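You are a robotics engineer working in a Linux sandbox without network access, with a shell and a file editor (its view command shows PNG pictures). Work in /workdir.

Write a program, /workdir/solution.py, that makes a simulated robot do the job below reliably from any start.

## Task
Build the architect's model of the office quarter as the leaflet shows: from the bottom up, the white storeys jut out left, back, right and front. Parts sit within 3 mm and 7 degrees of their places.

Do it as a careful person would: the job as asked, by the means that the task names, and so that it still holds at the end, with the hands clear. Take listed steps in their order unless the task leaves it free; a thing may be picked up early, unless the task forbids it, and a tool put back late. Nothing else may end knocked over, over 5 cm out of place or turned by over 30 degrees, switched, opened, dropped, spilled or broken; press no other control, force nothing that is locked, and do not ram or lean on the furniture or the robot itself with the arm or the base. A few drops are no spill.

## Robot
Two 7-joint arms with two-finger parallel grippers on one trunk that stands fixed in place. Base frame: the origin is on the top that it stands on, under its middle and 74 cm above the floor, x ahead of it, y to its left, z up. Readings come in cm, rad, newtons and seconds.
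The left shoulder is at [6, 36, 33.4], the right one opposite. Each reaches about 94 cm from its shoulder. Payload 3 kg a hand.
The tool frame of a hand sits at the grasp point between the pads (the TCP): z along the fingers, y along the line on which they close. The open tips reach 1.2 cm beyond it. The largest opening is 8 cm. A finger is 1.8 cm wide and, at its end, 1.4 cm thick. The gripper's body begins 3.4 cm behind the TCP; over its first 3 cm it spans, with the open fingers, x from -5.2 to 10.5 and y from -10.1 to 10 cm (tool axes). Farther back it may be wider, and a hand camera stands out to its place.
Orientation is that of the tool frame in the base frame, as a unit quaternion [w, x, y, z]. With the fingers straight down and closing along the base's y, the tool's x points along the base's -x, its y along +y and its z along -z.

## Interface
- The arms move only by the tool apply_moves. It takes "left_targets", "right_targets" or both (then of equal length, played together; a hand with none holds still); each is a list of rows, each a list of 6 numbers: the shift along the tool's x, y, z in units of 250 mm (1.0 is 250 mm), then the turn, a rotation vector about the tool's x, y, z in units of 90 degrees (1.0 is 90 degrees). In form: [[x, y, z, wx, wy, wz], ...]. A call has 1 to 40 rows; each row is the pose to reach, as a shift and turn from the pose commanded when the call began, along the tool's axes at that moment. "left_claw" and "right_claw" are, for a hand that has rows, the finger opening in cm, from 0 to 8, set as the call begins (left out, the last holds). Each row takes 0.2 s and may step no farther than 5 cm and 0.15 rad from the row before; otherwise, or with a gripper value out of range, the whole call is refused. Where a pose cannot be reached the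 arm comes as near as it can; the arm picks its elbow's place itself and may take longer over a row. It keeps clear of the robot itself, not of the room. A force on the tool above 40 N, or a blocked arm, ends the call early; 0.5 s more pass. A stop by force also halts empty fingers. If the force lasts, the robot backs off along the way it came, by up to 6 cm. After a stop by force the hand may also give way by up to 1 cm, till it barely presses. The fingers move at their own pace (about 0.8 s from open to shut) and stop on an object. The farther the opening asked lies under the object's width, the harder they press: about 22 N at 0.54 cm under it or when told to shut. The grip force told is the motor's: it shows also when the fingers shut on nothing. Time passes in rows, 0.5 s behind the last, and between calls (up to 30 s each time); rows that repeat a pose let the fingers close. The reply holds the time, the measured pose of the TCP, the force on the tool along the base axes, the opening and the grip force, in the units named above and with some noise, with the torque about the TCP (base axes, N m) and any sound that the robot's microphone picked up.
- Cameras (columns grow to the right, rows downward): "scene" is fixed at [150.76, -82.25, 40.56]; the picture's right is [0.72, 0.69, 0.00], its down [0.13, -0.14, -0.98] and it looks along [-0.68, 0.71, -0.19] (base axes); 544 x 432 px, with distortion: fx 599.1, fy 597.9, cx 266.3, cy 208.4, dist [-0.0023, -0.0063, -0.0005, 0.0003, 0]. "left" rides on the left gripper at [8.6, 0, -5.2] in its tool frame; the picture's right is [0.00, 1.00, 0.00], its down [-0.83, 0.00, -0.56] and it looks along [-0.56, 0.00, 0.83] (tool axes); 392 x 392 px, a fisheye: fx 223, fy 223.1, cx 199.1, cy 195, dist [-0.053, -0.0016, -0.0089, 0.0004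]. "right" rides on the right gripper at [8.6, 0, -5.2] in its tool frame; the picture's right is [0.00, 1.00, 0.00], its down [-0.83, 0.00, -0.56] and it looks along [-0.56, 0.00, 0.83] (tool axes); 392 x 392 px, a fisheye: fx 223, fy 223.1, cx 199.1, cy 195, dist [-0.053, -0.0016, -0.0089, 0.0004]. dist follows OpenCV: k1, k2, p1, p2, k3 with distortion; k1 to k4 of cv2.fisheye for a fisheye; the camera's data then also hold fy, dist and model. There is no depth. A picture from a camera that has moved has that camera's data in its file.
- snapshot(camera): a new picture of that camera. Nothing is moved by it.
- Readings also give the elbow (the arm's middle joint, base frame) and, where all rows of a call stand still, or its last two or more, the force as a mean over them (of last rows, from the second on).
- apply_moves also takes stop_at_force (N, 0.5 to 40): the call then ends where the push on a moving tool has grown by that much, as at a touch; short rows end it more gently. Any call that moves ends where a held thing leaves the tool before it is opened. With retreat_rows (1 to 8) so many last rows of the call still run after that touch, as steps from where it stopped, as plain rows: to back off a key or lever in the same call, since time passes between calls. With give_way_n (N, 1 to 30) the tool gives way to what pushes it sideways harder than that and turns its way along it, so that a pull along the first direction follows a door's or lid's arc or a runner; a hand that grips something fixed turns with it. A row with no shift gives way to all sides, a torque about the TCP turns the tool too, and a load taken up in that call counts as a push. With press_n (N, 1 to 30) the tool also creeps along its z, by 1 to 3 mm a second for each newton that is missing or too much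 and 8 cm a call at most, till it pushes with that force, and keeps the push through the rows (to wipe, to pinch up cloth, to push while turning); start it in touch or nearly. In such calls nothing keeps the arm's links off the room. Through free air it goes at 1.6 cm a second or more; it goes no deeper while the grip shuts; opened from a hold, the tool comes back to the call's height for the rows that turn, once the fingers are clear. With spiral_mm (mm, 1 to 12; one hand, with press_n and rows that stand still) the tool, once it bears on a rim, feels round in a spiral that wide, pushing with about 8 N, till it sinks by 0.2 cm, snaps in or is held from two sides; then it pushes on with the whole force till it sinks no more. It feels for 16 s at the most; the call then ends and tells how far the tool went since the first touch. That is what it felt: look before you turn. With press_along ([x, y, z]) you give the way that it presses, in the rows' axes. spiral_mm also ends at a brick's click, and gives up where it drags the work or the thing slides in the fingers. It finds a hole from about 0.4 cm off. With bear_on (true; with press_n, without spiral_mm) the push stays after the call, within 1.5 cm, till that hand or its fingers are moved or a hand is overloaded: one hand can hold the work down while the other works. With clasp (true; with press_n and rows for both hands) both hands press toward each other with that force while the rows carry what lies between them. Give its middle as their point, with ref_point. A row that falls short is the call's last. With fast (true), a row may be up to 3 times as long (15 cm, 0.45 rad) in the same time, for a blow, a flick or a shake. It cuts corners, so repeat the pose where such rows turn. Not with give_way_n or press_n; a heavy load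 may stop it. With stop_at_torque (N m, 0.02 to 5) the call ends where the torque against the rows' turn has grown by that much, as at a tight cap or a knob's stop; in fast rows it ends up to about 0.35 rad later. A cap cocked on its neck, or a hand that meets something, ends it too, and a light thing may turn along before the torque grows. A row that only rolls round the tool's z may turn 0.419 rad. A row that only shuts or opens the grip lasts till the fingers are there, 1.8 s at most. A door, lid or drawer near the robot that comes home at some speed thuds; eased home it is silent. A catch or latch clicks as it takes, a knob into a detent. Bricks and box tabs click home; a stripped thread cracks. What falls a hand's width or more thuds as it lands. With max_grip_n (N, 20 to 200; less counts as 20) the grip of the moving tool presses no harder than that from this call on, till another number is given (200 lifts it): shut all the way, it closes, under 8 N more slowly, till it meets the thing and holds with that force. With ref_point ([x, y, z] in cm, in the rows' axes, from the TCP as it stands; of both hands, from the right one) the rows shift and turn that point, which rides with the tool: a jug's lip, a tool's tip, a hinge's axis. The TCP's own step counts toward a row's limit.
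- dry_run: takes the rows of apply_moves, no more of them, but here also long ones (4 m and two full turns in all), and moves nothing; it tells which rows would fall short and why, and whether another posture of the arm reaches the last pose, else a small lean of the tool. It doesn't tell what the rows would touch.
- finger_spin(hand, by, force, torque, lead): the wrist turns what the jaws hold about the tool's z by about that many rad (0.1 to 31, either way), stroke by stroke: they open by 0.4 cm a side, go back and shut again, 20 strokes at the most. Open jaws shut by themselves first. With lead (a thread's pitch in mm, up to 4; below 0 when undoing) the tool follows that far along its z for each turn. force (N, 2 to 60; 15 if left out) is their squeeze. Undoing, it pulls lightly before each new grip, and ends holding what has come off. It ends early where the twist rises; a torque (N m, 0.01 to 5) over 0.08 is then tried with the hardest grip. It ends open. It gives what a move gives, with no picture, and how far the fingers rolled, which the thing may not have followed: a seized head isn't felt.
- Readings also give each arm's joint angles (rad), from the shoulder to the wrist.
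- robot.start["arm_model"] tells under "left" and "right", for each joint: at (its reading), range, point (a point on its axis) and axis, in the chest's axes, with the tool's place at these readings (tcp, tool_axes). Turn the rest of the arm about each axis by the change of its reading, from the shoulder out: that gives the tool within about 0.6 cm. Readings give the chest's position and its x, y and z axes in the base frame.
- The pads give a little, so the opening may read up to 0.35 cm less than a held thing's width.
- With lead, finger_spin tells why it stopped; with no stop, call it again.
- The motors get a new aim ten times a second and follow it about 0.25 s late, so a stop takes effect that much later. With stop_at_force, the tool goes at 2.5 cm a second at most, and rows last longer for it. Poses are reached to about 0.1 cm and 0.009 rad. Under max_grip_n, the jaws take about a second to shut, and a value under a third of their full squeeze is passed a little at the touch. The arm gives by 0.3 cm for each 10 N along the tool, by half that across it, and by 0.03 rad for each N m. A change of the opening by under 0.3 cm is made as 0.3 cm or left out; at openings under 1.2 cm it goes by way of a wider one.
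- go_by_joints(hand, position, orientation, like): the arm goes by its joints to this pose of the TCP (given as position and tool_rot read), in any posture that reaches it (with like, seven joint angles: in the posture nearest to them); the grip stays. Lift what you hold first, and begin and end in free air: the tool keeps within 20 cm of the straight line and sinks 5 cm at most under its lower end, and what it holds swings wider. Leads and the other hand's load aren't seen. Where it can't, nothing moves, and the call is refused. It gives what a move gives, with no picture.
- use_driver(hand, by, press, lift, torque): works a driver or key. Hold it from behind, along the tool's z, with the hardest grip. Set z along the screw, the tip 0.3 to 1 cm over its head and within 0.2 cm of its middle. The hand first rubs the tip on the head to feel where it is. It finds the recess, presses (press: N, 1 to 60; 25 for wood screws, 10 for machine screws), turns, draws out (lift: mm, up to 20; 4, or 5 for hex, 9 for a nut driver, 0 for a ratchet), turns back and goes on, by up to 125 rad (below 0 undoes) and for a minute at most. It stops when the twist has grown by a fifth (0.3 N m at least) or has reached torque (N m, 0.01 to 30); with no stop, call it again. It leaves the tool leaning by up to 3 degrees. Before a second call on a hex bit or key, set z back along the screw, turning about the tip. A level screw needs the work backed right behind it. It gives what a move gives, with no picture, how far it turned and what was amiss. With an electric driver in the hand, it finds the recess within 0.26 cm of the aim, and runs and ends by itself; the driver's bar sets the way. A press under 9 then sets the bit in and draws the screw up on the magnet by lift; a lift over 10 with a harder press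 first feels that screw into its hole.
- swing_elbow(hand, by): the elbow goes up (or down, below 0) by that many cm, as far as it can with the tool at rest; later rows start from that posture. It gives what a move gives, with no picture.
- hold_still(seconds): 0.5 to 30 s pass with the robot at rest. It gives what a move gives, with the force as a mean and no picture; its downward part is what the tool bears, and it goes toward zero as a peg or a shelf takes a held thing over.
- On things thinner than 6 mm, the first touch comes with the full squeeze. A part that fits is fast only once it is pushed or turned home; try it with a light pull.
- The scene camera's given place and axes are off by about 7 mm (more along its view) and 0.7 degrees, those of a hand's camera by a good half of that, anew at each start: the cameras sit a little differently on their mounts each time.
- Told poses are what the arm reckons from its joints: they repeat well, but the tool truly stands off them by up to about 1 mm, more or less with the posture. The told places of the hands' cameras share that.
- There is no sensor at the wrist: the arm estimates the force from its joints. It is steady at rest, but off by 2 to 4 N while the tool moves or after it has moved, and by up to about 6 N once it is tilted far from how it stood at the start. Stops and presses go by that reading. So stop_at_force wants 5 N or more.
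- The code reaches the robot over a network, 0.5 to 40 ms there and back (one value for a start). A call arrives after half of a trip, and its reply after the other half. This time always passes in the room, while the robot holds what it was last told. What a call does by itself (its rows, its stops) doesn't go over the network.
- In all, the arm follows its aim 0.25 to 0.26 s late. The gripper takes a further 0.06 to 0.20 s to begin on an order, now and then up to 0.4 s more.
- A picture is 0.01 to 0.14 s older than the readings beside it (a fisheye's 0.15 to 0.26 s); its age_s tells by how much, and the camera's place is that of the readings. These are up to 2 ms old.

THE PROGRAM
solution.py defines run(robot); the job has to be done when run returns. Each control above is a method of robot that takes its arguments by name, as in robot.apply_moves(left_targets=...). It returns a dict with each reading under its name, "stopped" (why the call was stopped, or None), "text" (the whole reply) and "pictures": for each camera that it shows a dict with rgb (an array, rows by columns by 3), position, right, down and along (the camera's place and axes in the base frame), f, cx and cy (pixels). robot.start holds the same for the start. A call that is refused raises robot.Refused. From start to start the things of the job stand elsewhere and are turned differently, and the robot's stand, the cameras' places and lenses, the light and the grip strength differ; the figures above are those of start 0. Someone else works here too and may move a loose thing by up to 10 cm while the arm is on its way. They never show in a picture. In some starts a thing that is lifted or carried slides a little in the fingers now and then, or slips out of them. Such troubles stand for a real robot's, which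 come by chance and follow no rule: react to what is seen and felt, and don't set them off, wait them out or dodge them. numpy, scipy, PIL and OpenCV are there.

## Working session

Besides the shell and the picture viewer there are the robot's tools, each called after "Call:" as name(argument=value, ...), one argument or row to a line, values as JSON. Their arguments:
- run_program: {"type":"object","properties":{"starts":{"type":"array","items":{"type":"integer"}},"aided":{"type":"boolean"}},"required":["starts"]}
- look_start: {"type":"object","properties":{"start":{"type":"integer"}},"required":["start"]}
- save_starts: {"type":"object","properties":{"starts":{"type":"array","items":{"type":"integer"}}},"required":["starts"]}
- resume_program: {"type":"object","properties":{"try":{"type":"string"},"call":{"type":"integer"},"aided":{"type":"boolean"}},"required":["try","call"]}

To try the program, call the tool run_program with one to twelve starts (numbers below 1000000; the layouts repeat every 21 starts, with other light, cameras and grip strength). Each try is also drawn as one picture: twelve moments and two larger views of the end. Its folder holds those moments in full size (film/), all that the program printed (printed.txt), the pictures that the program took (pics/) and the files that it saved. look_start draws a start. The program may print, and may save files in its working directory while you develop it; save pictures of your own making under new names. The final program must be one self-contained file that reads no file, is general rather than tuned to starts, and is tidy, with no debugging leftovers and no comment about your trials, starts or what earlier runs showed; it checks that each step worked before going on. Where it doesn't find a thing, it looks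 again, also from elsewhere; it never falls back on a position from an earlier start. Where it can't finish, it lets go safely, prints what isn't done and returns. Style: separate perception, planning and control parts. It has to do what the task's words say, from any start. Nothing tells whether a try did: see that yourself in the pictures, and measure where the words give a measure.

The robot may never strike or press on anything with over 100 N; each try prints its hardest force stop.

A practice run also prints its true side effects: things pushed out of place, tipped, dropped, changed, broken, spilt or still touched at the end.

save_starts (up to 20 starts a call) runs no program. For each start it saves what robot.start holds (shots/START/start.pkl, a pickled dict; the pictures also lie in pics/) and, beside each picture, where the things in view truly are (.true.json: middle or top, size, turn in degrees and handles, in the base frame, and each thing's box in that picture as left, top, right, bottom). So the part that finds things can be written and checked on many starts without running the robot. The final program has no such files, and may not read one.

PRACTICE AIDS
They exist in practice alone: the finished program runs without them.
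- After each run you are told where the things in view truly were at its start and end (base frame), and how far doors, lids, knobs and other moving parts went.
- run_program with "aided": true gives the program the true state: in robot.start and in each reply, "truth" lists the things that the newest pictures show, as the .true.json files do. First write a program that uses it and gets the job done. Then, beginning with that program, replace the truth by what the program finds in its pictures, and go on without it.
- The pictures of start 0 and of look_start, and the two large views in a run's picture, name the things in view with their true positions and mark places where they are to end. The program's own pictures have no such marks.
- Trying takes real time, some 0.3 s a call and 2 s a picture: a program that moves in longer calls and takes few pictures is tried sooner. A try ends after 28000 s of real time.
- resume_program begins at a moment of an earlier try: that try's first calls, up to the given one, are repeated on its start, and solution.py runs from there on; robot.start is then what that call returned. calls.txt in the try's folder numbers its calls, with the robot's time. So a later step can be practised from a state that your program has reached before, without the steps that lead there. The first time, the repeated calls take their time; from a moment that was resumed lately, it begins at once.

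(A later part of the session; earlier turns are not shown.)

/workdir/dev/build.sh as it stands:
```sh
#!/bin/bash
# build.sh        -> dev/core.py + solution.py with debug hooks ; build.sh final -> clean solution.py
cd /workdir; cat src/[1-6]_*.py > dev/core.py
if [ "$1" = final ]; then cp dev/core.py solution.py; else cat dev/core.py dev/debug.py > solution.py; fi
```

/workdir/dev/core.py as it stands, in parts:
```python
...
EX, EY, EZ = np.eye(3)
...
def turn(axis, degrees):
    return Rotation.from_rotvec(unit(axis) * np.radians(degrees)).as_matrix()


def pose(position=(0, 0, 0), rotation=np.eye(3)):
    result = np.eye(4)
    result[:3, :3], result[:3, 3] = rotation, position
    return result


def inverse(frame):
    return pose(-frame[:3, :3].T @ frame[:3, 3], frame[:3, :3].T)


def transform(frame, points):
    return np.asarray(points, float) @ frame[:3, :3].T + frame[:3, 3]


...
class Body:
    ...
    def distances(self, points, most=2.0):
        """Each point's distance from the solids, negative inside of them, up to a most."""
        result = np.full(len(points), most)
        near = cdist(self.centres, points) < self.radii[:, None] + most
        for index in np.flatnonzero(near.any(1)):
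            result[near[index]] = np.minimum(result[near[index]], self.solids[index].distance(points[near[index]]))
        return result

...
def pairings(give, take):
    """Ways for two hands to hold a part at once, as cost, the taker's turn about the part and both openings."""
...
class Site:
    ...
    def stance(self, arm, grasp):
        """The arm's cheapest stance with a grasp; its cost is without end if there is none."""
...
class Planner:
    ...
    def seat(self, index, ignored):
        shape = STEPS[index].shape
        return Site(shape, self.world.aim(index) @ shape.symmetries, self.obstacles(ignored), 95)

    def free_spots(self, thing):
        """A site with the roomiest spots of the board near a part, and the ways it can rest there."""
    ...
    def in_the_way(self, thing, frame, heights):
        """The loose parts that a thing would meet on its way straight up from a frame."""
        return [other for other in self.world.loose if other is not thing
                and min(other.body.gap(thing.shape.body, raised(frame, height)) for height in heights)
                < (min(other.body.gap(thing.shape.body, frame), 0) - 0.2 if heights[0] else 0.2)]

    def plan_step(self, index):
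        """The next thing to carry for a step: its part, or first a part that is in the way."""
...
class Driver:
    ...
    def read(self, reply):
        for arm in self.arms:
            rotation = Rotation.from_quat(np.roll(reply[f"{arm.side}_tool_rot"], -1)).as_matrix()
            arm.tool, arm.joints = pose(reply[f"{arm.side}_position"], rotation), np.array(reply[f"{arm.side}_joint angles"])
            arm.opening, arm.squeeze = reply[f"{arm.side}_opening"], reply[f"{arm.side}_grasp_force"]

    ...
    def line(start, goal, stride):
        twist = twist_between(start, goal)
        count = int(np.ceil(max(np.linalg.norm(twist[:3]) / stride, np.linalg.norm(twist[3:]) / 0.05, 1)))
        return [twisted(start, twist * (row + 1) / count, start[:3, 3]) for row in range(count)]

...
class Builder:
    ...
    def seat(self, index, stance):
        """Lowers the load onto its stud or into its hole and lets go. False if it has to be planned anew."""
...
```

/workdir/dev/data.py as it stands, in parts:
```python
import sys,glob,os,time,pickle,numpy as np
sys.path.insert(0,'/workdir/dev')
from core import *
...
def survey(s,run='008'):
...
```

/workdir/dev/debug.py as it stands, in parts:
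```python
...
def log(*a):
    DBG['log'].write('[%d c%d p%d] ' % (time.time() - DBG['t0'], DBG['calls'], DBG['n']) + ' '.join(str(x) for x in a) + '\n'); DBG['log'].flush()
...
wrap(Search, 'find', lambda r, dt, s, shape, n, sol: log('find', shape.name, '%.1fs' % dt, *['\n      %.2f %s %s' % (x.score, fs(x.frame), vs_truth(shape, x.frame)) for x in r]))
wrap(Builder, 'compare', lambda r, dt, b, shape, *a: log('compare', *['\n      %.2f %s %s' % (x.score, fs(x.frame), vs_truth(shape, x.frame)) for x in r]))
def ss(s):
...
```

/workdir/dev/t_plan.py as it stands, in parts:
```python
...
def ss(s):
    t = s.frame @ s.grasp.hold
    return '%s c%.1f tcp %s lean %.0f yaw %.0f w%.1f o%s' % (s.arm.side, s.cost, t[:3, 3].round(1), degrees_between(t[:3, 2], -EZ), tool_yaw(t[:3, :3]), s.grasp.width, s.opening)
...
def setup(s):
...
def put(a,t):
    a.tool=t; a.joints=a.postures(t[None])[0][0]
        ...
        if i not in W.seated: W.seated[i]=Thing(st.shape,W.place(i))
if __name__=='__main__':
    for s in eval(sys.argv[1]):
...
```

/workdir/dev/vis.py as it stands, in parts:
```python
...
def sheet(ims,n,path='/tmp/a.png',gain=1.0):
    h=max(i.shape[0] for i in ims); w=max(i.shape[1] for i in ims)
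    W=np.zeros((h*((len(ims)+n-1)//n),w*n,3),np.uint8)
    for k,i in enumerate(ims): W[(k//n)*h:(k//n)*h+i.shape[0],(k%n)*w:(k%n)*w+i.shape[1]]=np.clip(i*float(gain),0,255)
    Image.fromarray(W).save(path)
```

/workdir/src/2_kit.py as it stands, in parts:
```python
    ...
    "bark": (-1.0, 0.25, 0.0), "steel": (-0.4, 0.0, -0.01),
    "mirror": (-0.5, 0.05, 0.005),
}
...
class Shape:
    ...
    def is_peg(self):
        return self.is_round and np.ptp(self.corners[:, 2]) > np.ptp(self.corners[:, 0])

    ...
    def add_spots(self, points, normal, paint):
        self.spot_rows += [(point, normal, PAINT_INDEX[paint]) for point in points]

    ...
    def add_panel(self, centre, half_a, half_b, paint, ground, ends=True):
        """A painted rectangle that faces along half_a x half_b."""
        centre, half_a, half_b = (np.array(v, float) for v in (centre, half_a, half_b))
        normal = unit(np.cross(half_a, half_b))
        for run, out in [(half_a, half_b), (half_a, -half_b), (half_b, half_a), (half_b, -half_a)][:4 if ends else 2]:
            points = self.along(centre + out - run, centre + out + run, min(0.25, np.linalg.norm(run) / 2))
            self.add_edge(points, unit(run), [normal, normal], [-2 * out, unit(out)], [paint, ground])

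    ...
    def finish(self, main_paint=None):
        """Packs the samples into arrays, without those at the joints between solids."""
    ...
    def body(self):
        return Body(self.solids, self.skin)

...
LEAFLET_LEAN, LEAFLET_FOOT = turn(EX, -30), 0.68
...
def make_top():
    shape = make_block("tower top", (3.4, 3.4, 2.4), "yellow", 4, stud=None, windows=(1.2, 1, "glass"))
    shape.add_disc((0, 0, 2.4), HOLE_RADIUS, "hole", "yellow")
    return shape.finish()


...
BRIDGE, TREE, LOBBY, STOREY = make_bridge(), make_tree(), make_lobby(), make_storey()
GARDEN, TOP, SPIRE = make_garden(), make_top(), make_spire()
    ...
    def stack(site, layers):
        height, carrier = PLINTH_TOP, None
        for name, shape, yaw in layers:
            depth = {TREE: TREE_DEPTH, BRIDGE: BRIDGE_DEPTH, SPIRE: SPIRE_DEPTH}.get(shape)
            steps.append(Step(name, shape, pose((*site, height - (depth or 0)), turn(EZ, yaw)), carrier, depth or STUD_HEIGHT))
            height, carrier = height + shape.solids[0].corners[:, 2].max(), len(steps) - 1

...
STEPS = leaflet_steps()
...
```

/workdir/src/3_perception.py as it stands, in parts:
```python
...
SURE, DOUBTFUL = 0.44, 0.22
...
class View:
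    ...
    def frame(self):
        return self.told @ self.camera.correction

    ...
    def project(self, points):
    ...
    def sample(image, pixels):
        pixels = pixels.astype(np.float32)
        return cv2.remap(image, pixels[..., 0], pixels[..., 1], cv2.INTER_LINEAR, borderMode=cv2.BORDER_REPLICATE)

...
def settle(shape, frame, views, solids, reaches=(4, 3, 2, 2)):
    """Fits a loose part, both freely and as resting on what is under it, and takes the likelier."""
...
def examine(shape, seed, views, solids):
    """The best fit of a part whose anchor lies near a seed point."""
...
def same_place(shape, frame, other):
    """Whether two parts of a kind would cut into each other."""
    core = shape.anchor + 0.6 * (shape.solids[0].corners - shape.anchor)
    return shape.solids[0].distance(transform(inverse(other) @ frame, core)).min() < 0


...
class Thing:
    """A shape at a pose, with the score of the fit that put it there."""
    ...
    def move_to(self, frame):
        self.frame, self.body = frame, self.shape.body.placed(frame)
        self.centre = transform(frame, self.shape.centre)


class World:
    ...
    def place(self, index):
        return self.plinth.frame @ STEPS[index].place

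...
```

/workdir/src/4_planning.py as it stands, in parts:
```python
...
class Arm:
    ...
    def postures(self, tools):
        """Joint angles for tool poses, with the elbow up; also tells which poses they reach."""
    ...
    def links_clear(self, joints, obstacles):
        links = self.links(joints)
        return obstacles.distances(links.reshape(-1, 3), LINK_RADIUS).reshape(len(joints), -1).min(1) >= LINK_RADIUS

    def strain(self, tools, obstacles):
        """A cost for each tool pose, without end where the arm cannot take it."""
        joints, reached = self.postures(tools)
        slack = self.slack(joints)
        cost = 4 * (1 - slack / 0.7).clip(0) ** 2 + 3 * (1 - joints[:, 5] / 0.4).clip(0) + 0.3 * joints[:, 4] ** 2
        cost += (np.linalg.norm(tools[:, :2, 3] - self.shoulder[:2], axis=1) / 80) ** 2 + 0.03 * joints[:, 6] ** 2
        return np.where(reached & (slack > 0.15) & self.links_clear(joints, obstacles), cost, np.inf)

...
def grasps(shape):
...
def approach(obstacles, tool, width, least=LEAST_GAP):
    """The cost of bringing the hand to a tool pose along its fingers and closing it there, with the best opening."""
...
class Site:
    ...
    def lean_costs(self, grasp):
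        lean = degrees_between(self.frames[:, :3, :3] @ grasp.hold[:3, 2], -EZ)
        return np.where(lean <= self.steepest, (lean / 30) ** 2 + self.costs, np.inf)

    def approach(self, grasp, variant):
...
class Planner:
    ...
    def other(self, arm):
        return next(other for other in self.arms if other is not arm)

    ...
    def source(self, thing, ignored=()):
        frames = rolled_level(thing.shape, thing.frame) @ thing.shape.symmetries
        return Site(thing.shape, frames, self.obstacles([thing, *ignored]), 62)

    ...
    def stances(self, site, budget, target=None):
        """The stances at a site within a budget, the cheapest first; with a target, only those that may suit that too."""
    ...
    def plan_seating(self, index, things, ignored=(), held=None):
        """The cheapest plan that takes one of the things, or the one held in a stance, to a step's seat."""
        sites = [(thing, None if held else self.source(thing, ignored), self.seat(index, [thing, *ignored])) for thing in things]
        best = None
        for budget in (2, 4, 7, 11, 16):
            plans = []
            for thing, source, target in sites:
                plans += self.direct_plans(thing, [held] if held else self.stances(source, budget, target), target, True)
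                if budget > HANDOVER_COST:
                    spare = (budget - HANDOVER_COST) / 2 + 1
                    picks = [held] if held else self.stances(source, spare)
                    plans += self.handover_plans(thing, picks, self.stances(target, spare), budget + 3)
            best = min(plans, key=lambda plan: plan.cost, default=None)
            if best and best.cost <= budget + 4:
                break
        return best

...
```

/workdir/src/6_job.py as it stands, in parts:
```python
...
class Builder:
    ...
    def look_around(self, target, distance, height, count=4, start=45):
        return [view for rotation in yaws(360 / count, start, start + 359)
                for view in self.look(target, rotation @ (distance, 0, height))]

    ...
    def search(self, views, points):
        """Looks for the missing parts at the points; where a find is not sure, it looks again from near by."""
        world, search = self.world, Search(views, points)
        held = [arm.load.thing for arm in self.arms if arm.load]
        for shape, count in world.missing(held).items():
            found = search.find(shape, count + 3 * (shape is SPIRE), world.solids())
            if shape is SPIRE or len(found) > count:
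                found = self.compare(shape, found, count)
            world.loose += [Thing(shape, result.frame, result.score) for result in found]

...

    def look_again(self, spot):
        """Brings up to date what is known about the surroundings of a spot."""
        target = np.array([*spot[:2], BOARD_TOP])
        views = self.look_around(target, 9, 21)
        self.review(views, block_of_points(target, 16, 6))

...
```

View /tmp/a.png

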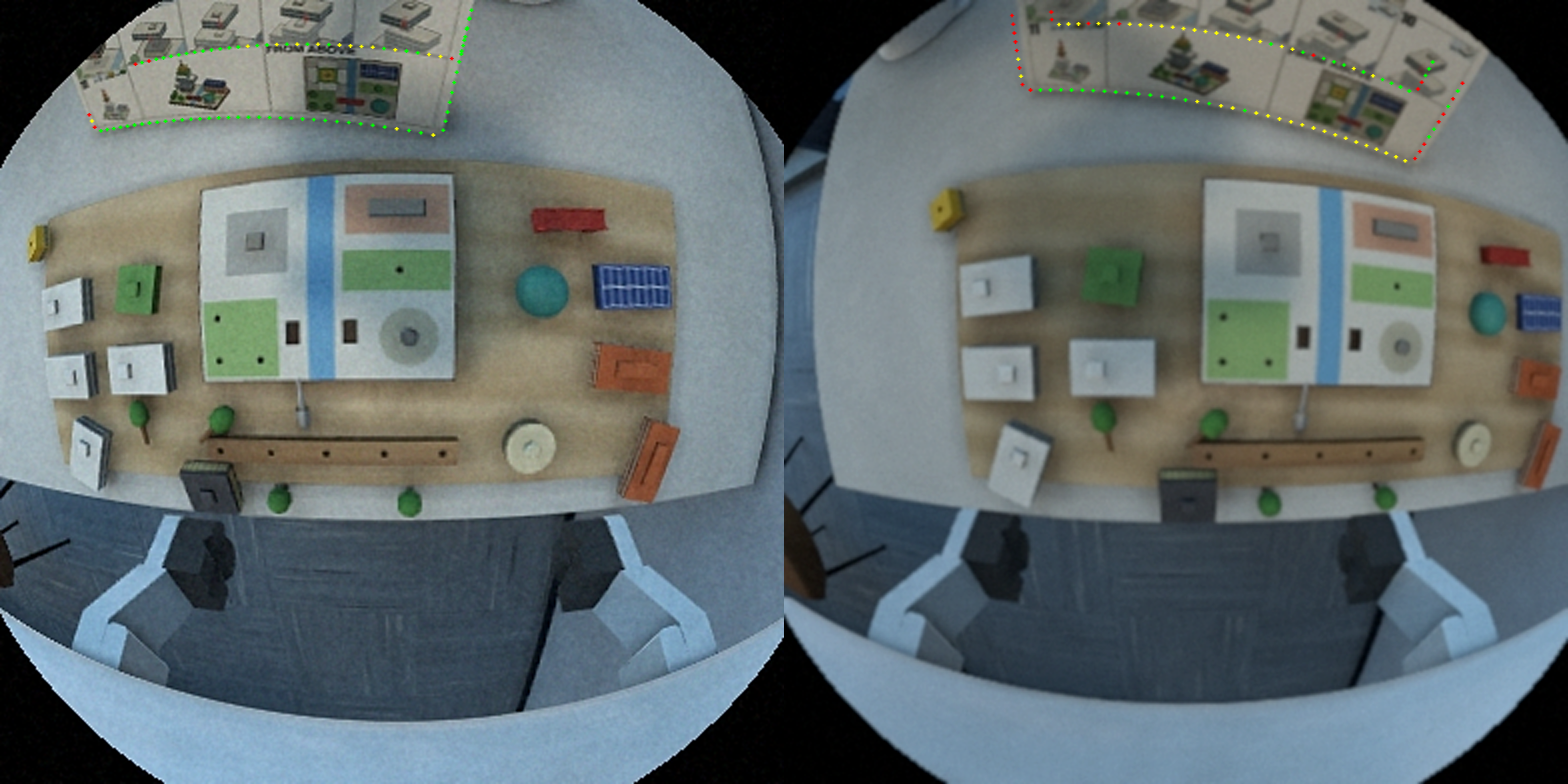

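```bash
cd /workdir && sed -i 's/return self.is_round and np.ptp(self.corners\[:, 2\]) > np.ptp(self.corners\[:, 0\])/return self.is_round and bool(np.ptp(self.corners[:, 2]) > np.ptp(self.corners[:, 0]))/' src/2_kit.py && bash dev/build.sh && cd dev && export OMP_NUM_THREADS=1 && cat > /tmp/o.py <<'E'
import sys; sys.path.insert(0,'/workdir/dev')
from data import *
ims=[]
for s,l in ((0,(33.78,20.9,94.6)),(7,(29.5,7.45,91.3))):
    V,T,P,cams=survey(s)
    L=pose((l[0],l[1],.68),turn(EZ,l[2])@LEAFLET_LEAN)
    v=[v for v in V if v.name=='left_grid0'][0]
    u,w=np.meshgrid(np.arange(-23,23,.04),np.arange(16,-2,-.04))
    px=v.project(transform(L,np.stack([u,0*u,w],-1)))
    im=v.sample(v.pic['rgb'],px).copy()
    for x in range(-22,23,2): cv2.line(im,(int((x+23)/.04),440),(int((x+23)/.04),450),(255,0,0)); cv2.putText(im,str(x),(int((x+23)/.04)-8,435),0,.35,(255,0,0))
    for z in range(0,16,2): cv2.line(im,(0,int((16-z)/.04)),(12,int((16-z)/.04)),(255,0,0)); cv2.putText(im,str(z),(14,int((16-z)/.04)+4),0,.35,(255,0,0))
    ims.append(im)
vis.sheet(ims,1,gain=1.4)
E
python /tmp/o.py; (timeout 500 python t_plan.py "[0]" > /tmp/a.txt 2>&1 & timeout 500 python t_plan.py "[8]" > /tmp/b.txt 2>&1; wait; cat /tmp/a.txt /tmp/b.txt)
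```

```text
===== 0 [('tree', np.float64(0.65), 0), ('tree', np.float64(0.62), 0), ('tree', np.float64(0.46), 89), ('tree', np.float64(0.25), 50), ('spir', np.float64(0.49), 0)]
0 lower wing floor  2.2 6.2s left c1.1 tcp [57.1 47.   2.6] lean 15 yaw -65 w4.4 o6.2 | left c1.2 tcp [43.  19.4  4.4] lean 15 yaw -90 w4.4 o6.2
1 upper wing floor  2.4 3.0s left c1.2 tcp [67.4 45.1  2.6] lean 15 yaw -16 w4.4 o6.2 | left c1.1 tcp [43.  19.4  6.4] lean 15 yaw -90 w4.4 o6.2
2 solar roof  4.0 2.8s left c3.0 tcp [49.  44.7  2.7] lean 15 yaw 95 w4.4 o6.2 | left c1.1 tcp [43.  18.1  8.5] lean 15 yaw -90 w4.4 o6.2
3 round hall  1.4 0.8s left c0.6 tcp [65.8 33.4  2.3] lean 0 yaw -7 w5.0 o6.8 | left c0.9 tcp [54.5 20.6  4.1] lean 0 yaw -15 w5.0 o6.8
4 dome  1.8 0.9s left c1.3 tcp [57.1 30.4  2.4] lean 0 yaw 27 w5.0 o6.8 | left c0.5 tcp [54.5 20.6  6.4] lean 0 yaw -15 w5.0 o6.8
5 footbridge  3.0 2.7s left c2.2 tcp [42.2 39.8  3.7] lean 15 yaw 76 w2.0 o3.8 | left c0.8 tcp [54.  12.7  4.7] lean 15 yaw -90 w2.0 o3.8
6 tree 1  1.7 4.8s right c0.9 tcp [ 55.5 -24.6   3.8] lean 0 yaw 9 w2.3 o4.1 | right c0.8 tcp [48.6 19.8  5.4] lean 0 yaw 15 w2.3 o4.1
7 tree 2  1.4 2.1s left c0.8 tcp [70.  11.5  3.8] lean 0 yaw -54 w2.3 o4.1 | left c0.6 tcp [56.4  2.8  5.4] lean 0 yaw -30 w2.3 o4.1
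8 tree 3  3.0 0.8s left c1.4 tcp [71.  16.3  2.7] lean 20 yaw -99 w2.3 o4.1 | left c1.6 tcp [52.6  2.7  5.4] lean 30 yaw -15 w2.3 o4.1
9 tree 4 MOVE tree 7.3 12.8s left c3.1 tcp [62.4 12.5  2.9] lean 1 yaw -16 w2.3 o3.4 | left c4.1 tcp [62.  31.8  2.8] lean 0 yaw -0 w2.3 o4.1
9 tree 4  10.5 3.1s left c2.1 tcp [59.5 31.8  2.4] lean 0 yaw -0 w0.5 o2.3 | right c0.7 tcp [56.4  7.   5.4] lean 0 yaw 90 w2.3 o4.1 
     meet left c2.1 tcp [ 53.5 -12.   15. ] lean 48 yaw -82 w0.5 o2.3 
     meet right c0.7 tcp [ 54.1 -14.2  16.7] lean 48 yaw 82 w2.3 o4.1
10 lobby block  1.3 7.8s right c0.7 tcp [65.9 -5.9  2.3] lean 0 yaw 25 w5.6 o7.4 | right c0.6 tcp [45.5  6.8  4.1] lean 0 yaw 90 w5.6 o7.4
11 storey jutting left  2.1 8.6s left c1.5 tcp [ 57.3 -16.1   2.5] lean 3 yaw -7 w5.0 o6.1 | left c0.6 tcp [45.5  5.5  6.4] lean 0 yaw -90 w5.0 o6.8
12 storey jutting back  1.3 8.9s left c0.8 tcp [ 49.3 -18.4   2.4] lean 0 yaw -87 w5.0 o6.8 | left c0.5 tcp [44.2  6.8  8.8] lean 0 yaw 0 w5.0 o6.8
13 storey jutting right  1.2 5.2s right c0.6 tcp [57.  -7.1  2.6] lean 3 yaw 90 w5.0 o6.8 | right c0.6 tcp [45.5  8.1 11.2] lean 0 yaw 90 w5.0 o6.8
14 storey jutting front  1.3 3.1s right c0.7 tcp [ 65.5 -18.5   2.5] lean 3 yaw 90 w5.0 o6.8 | right c0.6 tcp [46.8  6.8 13.6] lean 0 yaw 0 w5.0 o6.8
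15 roof garden  1.9 5.4s right c1.3 tcp [48.7 -7.2  2.4] lean 0 yaw 82 w5.0 o6.8 | right c0.5 tcp [45.5  6.8 16. ] lean 0 yaw 90 w5.0 o6.8
16 tower top  2.4 9.3s left c1.7 tcp [ 36.5 -15.3   3. ] lean 20 yaw -64 w3.4 o5.2 | left c0.7 tcp [45.8  6.8 18.4] lean 15 yaw 0 w3.4 o5.2
17 spire  1.6 3.1s left c1.2 tcp [69.9  3.7  2.7] lean 0 yaw -26 w1.4 o3.2 | left c0.4 tcp [45.5  6.8 20.3] lean 0 yaw -30 w1.4 o3.2
===== 8 [('tree', np.float64(0.54), 0), ('tree', np.float64(0.53), 89), ('tree', np.float64(0.53), 89), ('tree', np.float64(0.5), 87), ('spir', np.float64(0.38), 0)]
0 lower wing floor  5.2 4.9s left c2.4 tcp [58.3 55.2  2.6] lean 15 yaw -93 w4.4 o6.2 | left c2.8 tcp [38.  25.   4.4] lean 15 yaw -89 w4.4 o6.2
1 upper wing floor  4.0 1.5s left c1.8 tcp [52.  50.6  3. ] lean 15 yaw 87 w4.4 o6.2 | left c2.2 tcp [38.  23.7  6.8] lean 15 yaw -89 w4.4 o6.2
2 solar roof  4.9 2.4s left c2.5 tcp [43.6 49.3  2.7] lean 15 yaw 96 w4.4 o6.2 | left c2.4 tcp [38.  24.9  8.5] lean 15 yaw -89 w4.4 o6.2
3 round hall  1.7 1.0s left c1.1 tcp [60.5 43.   2.7] lean 15 yaw -35 w5.0 o6.8 | left c0.6 tcp [49.6 26.4  4.5] lean 15 yaw -14 w5.0 o6.8
4 dome  1.7 0.7s left c1.1 tcp [48.1 38.   2.6] lean 15 yaw 14 w5.0 o6.8 | left c0.6 tcp [49.7 26.3  6.5] lean 15 yaw -14 w5.0 o6.8
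5 footbridge NONE 18.5s
6 tree 1  1.8 0.7s left c0.9 tcp [64.5 51.8  3.8] lean 15 yaw 18 w2.3 o4.1 | left c1.0 tcp [43.7 25.5  5.3] lean 15 yaw -14 w2.3 o4.1
7 tree 2  7.2 7.3s left c2.4 tcp [59.  35.   2.7] lean 29 yaw -164 w2.3 o4.1 | left c4.8 tcp [51.2  8.2  5.4] lean 60 yaw -134 w2.3 o4.1
8 tree 3  12.6 7.7s right c4.4 tcp [56.8 11.2  2.7] lean 12 yaw 83 w0.5 o1.1 | left c1.2 tcp [47.8  8.7  5.7] lean 15 yaw -149 w2.3 o4.1 
     meet right c4.4 tcp [ 48.6 -12.   15. ] lean 48 yaw 82 w0.5 o2.3 
     meet left c1.2 tcp [49.3 -9.7 17. ] lean 48 yaw -82 w2.3 o4.1
9 tree 4 MOVE tree 5.0 11.5s left c0.6 tcp [56.8  5.3  2.4] lean 1 yaw 5 w2.3 o4.1 | left c4.4 tcp [60.1 -2.2  2.4] lean 0 yaw -60 w2.3 o4.1
9 tree 4  9.5 2.6s right c1.7 tcp [61.4 -4.3  2.4] lean 0 yaw 120 w0.5 o2.3 | left c0.9 tcp [51.6 12.8  5.8] lean 0 yaw -44 w2.3 o4.1 
     meet right c1.7 tcp [ 48.6 -12.   15. ] lean 48 yaw 82 w0.5 o2.3 
     meet left c0.9 tcp [49.3 -9.5 16.9] lean 48 yaw -82 w2.3 o4.1
10 lobby block  1.4 7.6s right c0.8 tcp [64.4  3.9  2.3] lean 0 yaw -12 w5.6 o7.4 | right c0.6 tcp [40.7 12.5  4.1] lean 0 yaw 91 w5.6 o7.4
11 storey jutting left  2.1 12.4s right c1.5 tcp [ 53.1 -12.6   2.4] lean 0 yaw 91 w5.0 o6.1 | right c0.5 tcp [40.7 11.2  6.4] lean 0 yaw 91 w5.0 o6.8
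12 storey jutting back  1.3 10.1s right c0.6 tcp [52.4 -1.3  2.4] lean 0 yaw 91 w5.0 o6.8 | right c0.7 tcp [39.4 12.5  8.8] lean 0 yaw -179 w5.0 o6.8
13 storey jutting right  1.2 6.5s right c0.6 tcp [ 61.1 -12.4   2.4] lean 0 yaw 91 w5.0 o6.8 | right c0.6 tcp [40.6 13.8 11.2] lean 0 yaw 91 w5.0 o6.8
14 storey jutting front  1.7 3.3s left c0.6 tcp [ 43.6 -15.1   2.4] lean 0 yaw -10 w5.0 o6.8 | left c1.0 tcp [42.  12.5 13.6] lean 0 yaw 1 w5.0 o6.8
15 roof garden  1.9 5.4s right c1.3 tcp [44.1 -1.5  2.4] lean 0 yaw 83 w5.0 o6.8 | right c0.6 tcp [40.7 12.5 16. ] lean 0 yaw 91 w5.0 o6.8
16 tower top  1.9 7.4s left c0.7 tcp [ 34.9 -16.6   2.4] lean 0 yaw 163 w3.4 o5.2 | left c1.1 tcp [40.7 12.5 17.6] lean 0 yaw 1 w3.4 o5.2
17 spire  1.8 0.9s left c1.1 tcp [60.8 48.6  3.6] lean 15 yaw 15 w1.4 o3.2 | left c0.6 tcp [40.8 12.4 20.2] lean 15 yaw -29 w1.4 o3.2
```

View /tmp/a.png

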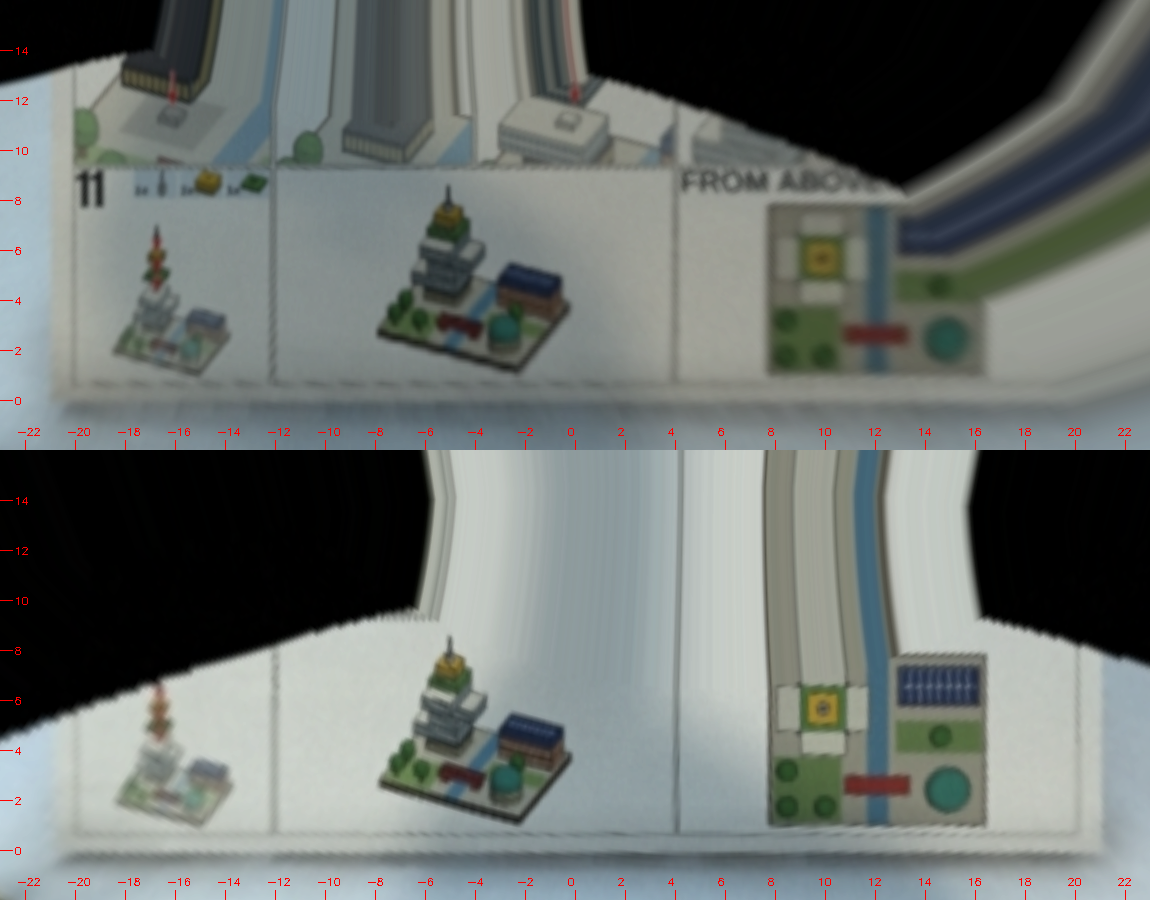

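```bash
cd /workdir && python - <<'E'
def rep(p,a,b):
    assert p.count(a)==1,(a,p.count(a)); return p.replace(a,b)
k=open('src/2_kit.py').read()
k=rep(k,"""    shape.finish()
    shape.anchor""","""    shape.add_panel((12.08, 0, 4.45), EX * 4.38, EZ * 3.45, "plan", "paper")
    for x, z, paint in [(14, 6.6, "navy"), (15.3, 6.6, "navy"), (14.9, 2.4, "teal"), (8.5, 2.4, "green"), (9.8, 2.8, "green")]:
        shape.add_spots([(x, 0, z)] * 2, -EY, paint)
    shape.finish()
    shape.anchor""")
k=rep(k,'''    "mirror": (-0.5, 0.05, 0.005),''','''    "mirror": (-0.5, 0.05, 0.005), "plan": (-0.8, 0.08, 0.06),''')
open('src/2_kit.py','w').write(k)
p=open('src/4_planning.py').read()
p=rep(p,"3 * (1 - joints[:, 5] / 0.4).clip(0)","(1 - joints[:, 5] / 0.3).clip(0)")
p=rep(p,"(lean / 30) ** 2 + self.costs","(lean / 30) ** 2 + lean / 40 + self.costs")
p=rep(p,"for budget in (2, 4, 7, 11, 16):","for budget in (0.7, 2, 4, 7, 11, 16):")
p=rep(p,"if best and best.cost <= budget + 4:","if best and best.cost <= 1.2 * budget + 1.8:")
open('src/4_planning.py','w').write(p)
j=open('src/6_job.py').read()
i=j.index("            if shape is SPIRE or len(found) > count:"); e=j.index("    def look_again")
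j=j[:i]+'''            sure = [result for result in found if result.score > SURE and shape is not SPIRE]
            for result in sure + self.look_closer(shape, found[len(sure):], count - len(sure)):
                world.loose.append(Thing(shape, result.frame, result.score))

    def look_closer(self, shape, found, count):
        """The best of some doubtful finds, each looked at from near by."""
        checked = []
        for result in found:
            centre = transform(result.frame, shape.anchor)
            if self.world.leaflet.body.distances(centre[None])[0] < 1.0 or sum(other.score > SURE for other in checked) >= count:
                continue
            views, solids = self.look_around(centre, 9, 14, 3), self.world.solids()
            fits = [settle(shape, result.frame, views, solids), examine(shape, centre, views, solids)]
            best = max((other for other in fits if other), key=lambda other: other.score)
            if best.score > DOUBTFUL and not any(same_place(shape, best.frame, other.frame) for other in checked):
                checked.append(best)
        return sorted(checked, key=lambda result: -result.score)[:count]

'''+j[e:]
open('src/6_job.py','w').write(j)
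d=open('dev/debug.py').read().replace("'compare'","'look_closer'").replace("lambda r, dt, b, shape, *a: log('look_closer'","lambda r, dt, b, shape, f, n: f and log('look_closer'")
open('dev/debug.py','w').write(d)
E
bash dev/build.sh; cd dev; export OMP_NUM_THREADS=1; cat > /tmp/o.py <<'E'
import sys; sys.path.insert(0,'/workdir/dev')
from t_plan import *
W,arms,PL=setup(8)
b=[t for t in W.loose if t.shape is BRIDGE][0]; print(b.frame,b.centre,transform(inverse(W.leaflet.frame),b.centre))
for a in arms: put(a,a.parking)
S=PL.source(b)
t=time.time(); st=PL.stances(S,12); print(len(st),time.time()-t)
for s in st[:8]: print(ss(s),s.grasp.hold[:3,3])
n=0
for g in grasps(BRIDGE):
    lc=S.lean_costs(g)
    if lc.min()<2 and g.fits:
        v=lc.argmin(); ap=S.approach(g,v)
        if ap[1]:
            tool=S.frames[v]@g.hold; q,ok=arms[0].postures(tool[None]); n+=1
            if n<15: print(g.width,tool[:3,3],tool[:3,2],ap,q[0],ok,arms[0].links_clear(q,S.obstacles))
E
python /tmp/o.py & python t_lay.py "[0,7,8,10,15,16]" | grep leaf; wait
```

```text
[[-0.021  0.    -1.    30.894]
 [-1.    -0.     0.021 37.   ]
 [-0.     1.     0.     0.995]
 [ 0.     0.     0.     1.   ]] [29.244 37.035  0.995] [30.51   1.056  0.974]
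6 4.131550312042236
right c5.2 tcp [28.2 36.4  1.5] lean 0 yaw -91 w1.3 o3.1 [-0.7  -0.53  2.65]
right c5.2 tcp [28.2 36.4  1.5] lean 0 yaw -91 w1.3 o3.1 [0.7  0.53 2.65]
right c5.2 tcp [28.2 36.4  1.3] lean 0 yaw -91 w1.3 o3.1 [0.7  0.33 2.65]
right c5.2 tcp [28.2 36.4  1.3] lean 0 yaw -91 w1.3 o3.1 [-0.7  -0.33  2.65]
left c6.6 tcp [28.8 37.   1.6] lean 30 yaw -1 w7.2 o8.0 [0.    0.632 2.135]
left c6.6 tcp [28.8 37.   1.6] lean 30 yaw -1 w7.2 o8.0 [ 0.    -0.632  2.135]
1.3 [28.259 37.756  1.325] [-0.  0. -1.] (np.float64(0.1774869310616881), 3.1) [-0.078  0.302  0.     3.146  0.    -0.307 -1.67 ] [ True] [ True]
1.3 [28.259 37.756  1.525] [-0.  0. -1.] (0.0, 3.1) [-0.078  0.288  0.     3.15   0.    -0.297 -1.67 ] [ True] [ True]
1.3 [28.23  36.356  1.325] [-0.  0. -1.] (np.float64(0.17751210939848477), 3.1) [-0.015  0.303  0.     3.149  0.    -0.31  -1.608] [ True] [ True]
1.3 [28.23  36.356  1.525] [-0.  0. -1.] (0.0, 3.1) [-0.015  0.289  0.     3.153  0.    -0.3   -1.608] [ True] [ True]
1.3 [28.23  36.356  1.325] [-0.  0. -1.] (np.float64(0.1775121093944724), 3.1) [-0.015  0.303  0.     3.149  0.    -0.31  -1.608] [ True] [ True]
1.3 [28.23  36.356  1.525] [-0.  0. -1.] (0.0, 3.1) [-0.015  0.289  0.     3.153  0.    -0.3   -1.608] [ True] [ True]
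1.3 [28.259 37.756  1.325] [-0.  0. -1.] (np.float64(0.17748693105767555), 3.1) [-0.078  0.302  0.     3.146  0.    -0.307 -1.67 ] [ True] [ True]
1.3 [28.259 37.756  1.525] [-0.  0. -1.] (0.0, 3.1) [-0.078  0.288  0.     3.15   0.    -0.297 -1.67 ] [ True] [ True]
7.2 [28.759 37.045  1.628] [-0.5    0.011 -0.866] (np.float64(0.28353165072483033), 8.0) [-0.024  0.249 -0.01   2.854 -0.048  0.562 -0.009] [ True] [ True]
7.2 [28.759 37.045  1.628] [-0.5    0.011 -0.866] (np.float64(0.2835316506855645), 8.0) [-0.024  0.249 -0.01   2.854 -0.048  0.562 -0.009] [ True] [ True]
   leaflet 0.39 [34.29  20.868  0.662] 94.7 1.1s
   leaflet 0.52 [29.239  7.534  0.726] 91.1 1.4s
   leaflet 0.36 [30.446  6.577  0.653] 88.7 1.1s
   leaflet 0.51 [29.132  7.77   0.662] 86.4 1.1s
   leaflet 0.39 [30.584  8.036  0.674] 94.5 1.1s
   leaflet 0.39 [30.107  5.517  0.649] 79.1 1.1s
```

```bash
cd /workdir/dev; export OMP_NUM_THREADS=1; cat > /tmp/o.py <<'E'
import sys; sys.path.insert(0,'/workdir/dev')
from t_plan import *
import cProfile,pstats
W,arms,PL=setup(8)
b=[t for t in W.loose if t.shape is BRIDGE][0]
for a in arms: put(a,a.parking)
S=PL.source(b); st=PL.stances(S,12)
F=PL.free_spots(b); print(len(F.frames),np.unique(F.costs.round(1)),np.unique(F.frames[:,:3,3].round(-1),axis=0)[:5])
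for s in st: print(ss(s),F.stance(s.arm,s.grasp).cost)
T=PL.seat(5,[b]); dr=PL.stances(T,3); print(len(dr))
for s in st[::2]:
    print([(round(d.cost,1),d.grasp.width,[round(p[0],1) for p in pairings(s.grasp,d.grasp)]) for d in dr if d.arm is not s.arm and pairings(s.grasp,d.grasp)][:6])
pr=cProfile.Profile(); pr.enable(); p=PL.plan_step(11); pr.disable(); pstats.Stats(pr).sort_stats('cumtime').print_stats(14)
E
python /tmp/o.py | cut -c1-170
```

```text
144 [ 0.7  3.7  9.7 52.6 53.  55.6 56.  61.6 62. ] [[40. 40.  0.]
 [40. 50.  0.]
 [50. 40.  0.]
 [60. 40.  0.]]
right c5.2 tcp [28.2 36.4  1.5] lean 0 yaw -91 w1.3 o3.1 6.539289419827588
right c5.2 tcp [28.2 36.4  1.5] lean 0 yaw -91 w1.3 o3.1 6.5392894198161855
right c5.2 tcp [28.2 36.4  1.3] lean 0 yaw -91 w1.3 o3.1 6.749579561093705
right c5.2 tcp [28.2 36.4  1.3] lean 0 yaw -91 w1.3 o3.1 6.749579561110378
left c6.6 tcp [28.8 37.   1.6] lean 30 yaw -1 w7.2 o8.0 6.382855192540266
left c6.6 tcp [28.8 37.   1.6] lean 30 yaw -1 w7.2 o8.0 6.382855192540116
220
[]
[]
[]Traceback (most recent call last):
  File "/tmp/o.py", line 13, in <module>
    pr=cProfile.Profile(); pr.enable(); p=PL.plan_step(11); pr.disable(); pstats.Stats(pr).sort_stats('cumtime').print_stats(14)
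                                          ~~~~~~~~~~~~^^^^
  File "/workdir/dev/core.py", line 1733, in plan_step
    on_seat = {thing: self.in_the_way(thing, self.world.aim(index), (0, 1.5, 3)) for thing in kind}
                                             ~~~~~~~~~~~~~~^^^^^^^
  File "/workdir/dev/core.py", line 1235, in aim
    carrier = self.seated[step.carrier].frame
              ~~~~~~~~~~~^^^^^^^^^^^^^^
KeyError: 10
```

```bash
cd /workdir/dev; export OMP_NUM_THREADS=1; (timeout 570 python t_plan.py "[8,10,16]" > /tmp/a.txt 2>&1 & timeout 570 python t_plan.py "[7,15]" > /tmp/b.txt 2>&1; wait; cat /tmp/a.txt /tmp/b.txt | grep -v 'storey\|wing\|garden\|roof\|lobby\|top\|meet' | sed 's/np.float64//g; s/tcp//g'; grep -h 'NONE\|NO ROUTE\|MOVE' /tmp/a.txt /tmp/b.txt | cut -c1-60)
```

```text
===== 8 [('tree', (0.54), 0), ('tree', (0.53), 89), ('tree', (0.53), 89), ('tree', (0.5), 87), ('spir', (0.38), 0)]
3 round hall  1.4 0.5s left c0.5  [60.3 43.1  2.4] lean 0 yaw 40 w5.0 o6.8 | left c0.9  [49.5 26.4  4.1] lean 0 yaw -14 w5.0 o6.8
4 dome  2.6 0.2s left c1.7  [47.9 38.   2.4] lean 0 yaw -16 w5.0 o6.8 | left c0.8  [49.5 26.4  6.3] lean 0 yaw -14 w5.0 o6.8
5 footbridge NONE 19.1s
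6 tree 1  2.5 0.2s left c0.6  [64.4 51.8  3.8] lean 0 yaw 18 w2.3 o4.1 | left c1.9  [43.6 25.5  5.3] lean 0 yaw -14 w2.3 o4.1
7 tree 2  9.4 4.4s left c1.5  [56.3 34.2  2.4] lean 1 yaw 16 w0.5 o2.3 | right c1.0  [51.6  8.6  5.8] lean 0 yaw 46 w2.3 o4.1 
8 tree 3  13.6 6.4s right c5.3  [56.8 10.6  2.7] lean 12 yaw 83 w0.5 o1.6 | left c0.7  [47.6  8.6  5.8] lean 0 yaw -29 w2.3 o4.1 
9 tree 4 MOVE tree 5.0 11.6s left c0.6  [56.8  5.3  2.4] lean 1 yaw 5 w2.3 o4.1 | left c4.4  [60.1 -2.2  2.4] lean 0 yaw -60 w2.3 o4.1
9 tree 4  9.4 1.8s right c1.7  [61.4 -4.3  2.4] lean 0 yaw 120 w0.5 o2.3 | left c0.7  [51.6 12.8  5.8] lean 0 yaw -44 w2.3 o4.1 
17 spire  1.9 0.2s left c0.9  [60.6 48.6  3.6] lean 0 yaw 15 w1.4 o3.2 | left c1.0  [40.7 12.5 20.3] lean 0 yaw -29 w1.4 o3.2
===== 10 [('tree', (0.63), 89), ('tree', (0.58), 0), ('tree', (0.53), 89), ('tree', (0.51), 114), ('spir', (0.48), 69)]
3 round hall  1.2 0.4s left c0.6  [65.2 32.3  2.3] lean 0 yaw 4 w5.0 o6.8 | left c0.6  [55.1  3.3  4.1] lean 0 yaw -48 w5.0 o6.8
4 dome  1.6 0.3s left c1.1  [51.7 27.9  2.4] lean 0 yaw -30 w5.0 o6.8 | left c0.5  [55.1  3.3  6.4] lean 0 yaw -33 w5.0 o6.8
5 footbridge  1.8 0.5s right c1.2  [39.2 30.2  4.1] lean 0 yaw 135 w2.0 o3.8 | right c0.6  [47.3  4.2  5.1] lean 0 yaw -3 w2.0 o3.8
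6 tree 1  1.2 0.3s left c0.7  [70.3 18.3  3.8] lean 0 yaw -24 w2.3 o4.1 | left c0.5  [54.6  9.2  5.4] lean 0 yaw -78 w2.3 o4.1
7 tree 2  9.8 3.7s left c2.1  [70.9  6.2  2.3] lean 1 yaw 168 w0.5 o2.3 | right c0.8  [37.2  2.4  5.8] lean 0 yaw 57 w2.3 o4.1 
8 tree 3  10.2 6.7s left c2.2  [66.4 23.1  4. ] lean 6 yaw -5 w0.5 o2.3 | right c0.8  [37.4  6.4  5.8] lean 0 yaw 57 w2.3 o4.1 
9 tree 4  12.6 3.5s right c4.5  [67.  -1.5  2.8] lean 1 yaw 42 w0.5 o1.1 | left c0.5  [41.4  2.1  5.4] lean 0 yaw -3 w2.3 o4.1 
17 spire  11.0 5.2s left c1.7  [61.7  2.7  2.8] lean 6 yaw -1 w1.4 o3.2 | left c9.3  [42.5 12.8 19.9] lean 75 yaw -18 w1.4 o3.2
===== 16 [('tree', (0.59), 0), ('tree', (0.58), 0), ('tree', (0.52), 97), ('tree', (0.5), 88), ('spir', (0.46), 67)]
3 round hall  1.0 0.5s left c0.6  [64.3 34.9  2.3] lean 0 yaw -8 w5.0 o6.8 | left c0.5  [53.8 23.3  4.2] lean 0 yaw -15 w5.0 o6.8
4 dome  1.9 0.1s left c1.5  [49.5 35.7  2.4] lean 0 yaw -2 w5.0 o6.8 | left c0.4  [53.8 23.3  6.4] lean 0 yaw -15 w5.0 o6.8
5 footbridge  3.5 1.4s left c3.0  [42.5 38.   4.1] lean 0 yaw -84 w2.0 o3.8 | left c0.5  [53.3 15.5  5.2] lean 0 yaw -90 w2.0 o3.8
6 tree 1  1.6 0.5s left c0.7  [69.6 23.3  3.8] lean 0 yaw -18 w2.3 o4.1 | left c0.9  [47.9 22.5  5.4] lean 0 yaw -15 w2.3 o4.1
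7 tree 2  1.3 0.2s left c0.7  [69.5 10.5  3.8] lean 0 yaw -21 w2.3 o4.1 | left c0.5  [55.7  5.5  5.4] lean 0 yaw -30 w2.3 o4.1
8 tree 3  9.7 2.1s right c2.0  [63.7 -5.1  2.4] lean 2 yaw -169 w0.5 o2.3 | left c0.8  [51.7  5.5  5.8] lean 0 yaw -30 w2.3 o4.1 
9 tree 4 NONE 12.5s
      NO ROUTE left [44.971  9.455 19.935]
17 spire  8.5 3.1s left c1.9  [60.6 13.3  2.8] lean 7 yaw -179 w1.4 o3.2 | left c6.6  [45.5  9.5 20.2] lean 60 yaw -180 w1.4 o3.2
===== 7 [('tree', (0.62), 89), ('tree', (0.61), 90), ('tree', (0.6), 99), ('tree', (0.51), 108), ('spir', (0.4), 104)]
3 round hall  1.9 1.0s left c1.5  [70.5 25.5  2.2] lean 16 yaw -15 w5.0 o6.8 | left c0.5  [54.5 20.6  4.2] lean 0 yaw -15 w5.0 o6.8
4 dome  3.2 1.5s left c2.8  [70.7 12.8  2.3] lean 17 yaw -33 w5.0 o6.8 | left c0.4  [54.5 20.6  6.6] lean 0 yaw -15 w5.0 o6.8
5 footbridge  3.2 2.6s left c2.1  [39.7 35.7  3.7] lean 15 yaw -18 w2.0 o3.8 | left c1.1  [54.  12.7  4.7] lean 15 yaw -90 w2.0 o3.8
6 tree 1  10.2 17.4s left c2.2  [49.9 34.5  2.4] lean 1 yaw -8 w0.5 o2.3 | right c1.1  [48.6 19.8  5.8] lean 0 yaw 15 w2.3 o4.1 
7 tree 2  10.3 9.2s left c2.3  [67.2 16.2  3.8] lean 3 yaw 55 w0.5 o2.3 | right c1.0  [56.4  2.8  5.8] lean 0 yaw 45 w2.3 o4.1 
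8 tree 3  10.3 7.2s left c2.5  [61.4 25.9  2.4] lean 0 yaw -88 w0.5 o1.6 | right c0.9  [52.4  2.8  5.8] lean 0 yaw 30 w2.3 o4.1 
9 tree 4 NONE 12.5s
17 spire  11.9 5.9s left c3.3  [68.9  7.3  2.3] lean 1 yaw 0 w0.5 o2.3 | right c0.9  [45.5  6.8 20.3] lean 0 yaw 45 w1.4 o3.2 
===== 15 [('tree', (0.63), 90), ('tree', (0.49), 15), ('tree', (0.44), 18), ('tree', (0.43), 93), ('spir', (0.47), 88)]
3 round hall  1.1 0.3s left c0.6  [66.9 30.8  2.3] lean 0 yaw -7 w5.0 o6.8 | left c0.5  [45.8  1.5  4.1] lean 0 yaw -31 w5.0 o6.8
4 dome  1.5 0.3s left c1.0  [51.6 27.   2.4] lean 0 yaw -9 w5.0 o6.8 | left c0.4  [45.8  1.5  6.4] lean 0 yaw -46 w5.0 o6.8
5 footbridge  3.6 1.3s left c3.0  [41.5 44.3  4.1] lean 0 yaw -77 w2.0 o3.8 | left c0.5  [46.5  9.3  5.1] lean 0 yaw -91 w2.0 o3.8
6 tree 1  1.8 0.6s left c1.3  [65.  16.5  5. ] lean 15 yaw -16 w2.3 o4.1 | left c0.5  [51.7  2.1  5.4] lean 0 yaw -16 w2.3 o4.1
7 tree 2  2.0 0.2s left c0.9  [65.6  5.4  5.2] lean 5 yaw 45 w2.3 o4.1 | left c1.0  [44.4 19.3  5.4] lean 15 yaw -16 w2.3 o4.1
8 tree 3  9.5 2.2s left c1.5  [59.3 34.6  2.3] lean 0 yaw -69 w0.5 o2.3 | right c1.1  [48.3 19.2  5.8] lean 0 yaw 44 w2.3 o4.1 
9 tree 4  12.2 2.8s right c4.0  [67.9 -4.   3. ] lean 15 yaw 73 w0.5 o2.3 | left c1.3  [44.2 15.1  5.8] lean 0 yaw -46 w2.3 o4.1 
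17 spire  11.6 5.7s left c3.1  [71.2 21.6  1.5] lean 2 yaw 1 w0.5 o2.3 | right c1.1  [55.1 15.1 20.3] lean 0 yaw 44 w1.4 o3.2 
5 footbridge NONE 19.1s
9 tree 4 MOVE tree 5.0 11.6s left c0.6 tcp [56.8  5.3  2.4] 
2 solar roof MOVE solar roof 11.4 21.5s left c1.6 tcp [47.4 
2 solar roof MOVE solar roof 10.2 20.0s left c0.7 tcp [56.5 
2 solar roof MOVE solar roof 10.2 20.1s left c0.7 tcp [56.5 
2 solar roof MOVE solar roof 10.2 18.0s left c0.7 tcp [56.5 
9 tree 4 NONE 12.5s
      NO ROUTE left [44.971  9.455 19.935]
9 tree 4 NONE 12.5s
```

```bash
cd /workdir/dev; export OMP_NUM_THREADS=1; grep -B3 -m1 'roof MOVE' /tmp/a.txt | cut -c1-200; cat > /tmp/o.py <<'E'
import sys; sys.path.insert(0,'/workdir/dev')
from t_plan import *
def state(s,n,keep=None):
    W,arms,PL=setup(s)
    for a in arms: put(a,a.parking)
    for i in range(n):
        k=[t for t in W.loose if t.shape is STEPS[i].shape]
        if keep is not None: k.sort(key=lambda t:-np.linalg.norm(t.centre[:2]-keep))
        W.loose.remove(k[0]); k[0].move_to(W.place(i)); W.seated[i]=k[0]
    return W,arms,PL
if __name__=='__main__':
  for s,n,keep in ((8,5,None),(16,9,(62.3,4.1)),(7,9,(62,8))):
    W,arms,PL=state(s,n,keep)
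    b=[t for t in W.loose if t.shape is STEPS[n].shape][0]
    print('==',s,b.centre,b.frame[:3,2],'on top',[t.shape.name for t in PL.in_the_way(b,b.frame,(.7,1.5,3))])
    S=PL.source(b); st=PL.stances(S,12); F=PL.free_spots(b); print(len(st),np.unique(F.costs.round(1)),F.frames[::len(F.frames)//3,:3,3])
    for s in st[:5]: print(ss(s),F.stance(s.arm,s.grasp).cost)
E
cp /tmp/o.py t_state.py; python /tmp/o.py | cut -c1-170
```

```text
===== 10 [('tree', np.float64(0.63), 89), ('tree', np.float64(0.58), 0), ('tree', np.float64(0.53), 89), ('tree', np.float64(0.51), 114), ('spir', np.float64(0.48), 69)]
0 lower wing floor  1.3 1.5s left c0.9 tcp [66.2 41.2  2.6] lean 0 yaw 19 w4.4 o6.2 | left c0.4 tcp [54.7 14.8  4.4] lean 0 yaw -3 w4.4 o6.2
1 upper wing floor  1.1 0.8s left c0.6 tcp [57.5 43.4  2.2] lean 0 yaw 86 w4.4 o6.2 | left c0.4 tcp [54.7 14.8  6. ] lean 0 yaw -3 w4.4 o6.2
2 solar roof MOVE solar roof 11.4 21.5s left c1.6 tcp [47.4 45.8  2.4] lean 0 yaw 17 w4.4 o6.2 | left c9.7 tcp [56.5 43.   2.4] lean 0 yaw -0 w4.4 o6.2
== 8 [29.244 37.035  0.995] [-1.     0.021  0.   ] on top []
4 [0.3 0.5 0.6 3.3 3.5 3.6 9.3 9.5 9.6] [[38.1 39.   0.9]
 [38.1 48.   0.9]
 [45.6 42.   0.9]]
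right c5.2 tcp [28.2 36.4  1.5] lean 0 yaw -91 w1.3 o3.1 inf
right c5.2 tcp [28.2 36.4  1.5] lean 0 yaw -91 w1.3 o3.1 inf
right c5.2 tcp [28.2 36.4  1.3] lean 0 yaw -91 w1.3 o3.1 inf
right c5.2 tcp [28.2 36.4  1.3] lean 0 yaw -91 w1.3 o3.1 inf
== 16 [62.194  4.072  2.21 ] [-0.657  0.743 -0.128] on top []
0 [3.7 4.  8.7 9. ] [[64.8 -6.   0.9]
 [61.8 34.5  0.9]
 [40.8 -1.5  0.9]]
== 7 [63.084  7.422  2.323] [-0.466  0.871 -0.157] on top []
0 [3.8 3.9 8.8 8.9] [[62.5  31.85  0.9 ]
 [41.5  -5.65  0.9 ]
 [53.5  31.85  0.9 ]]
```

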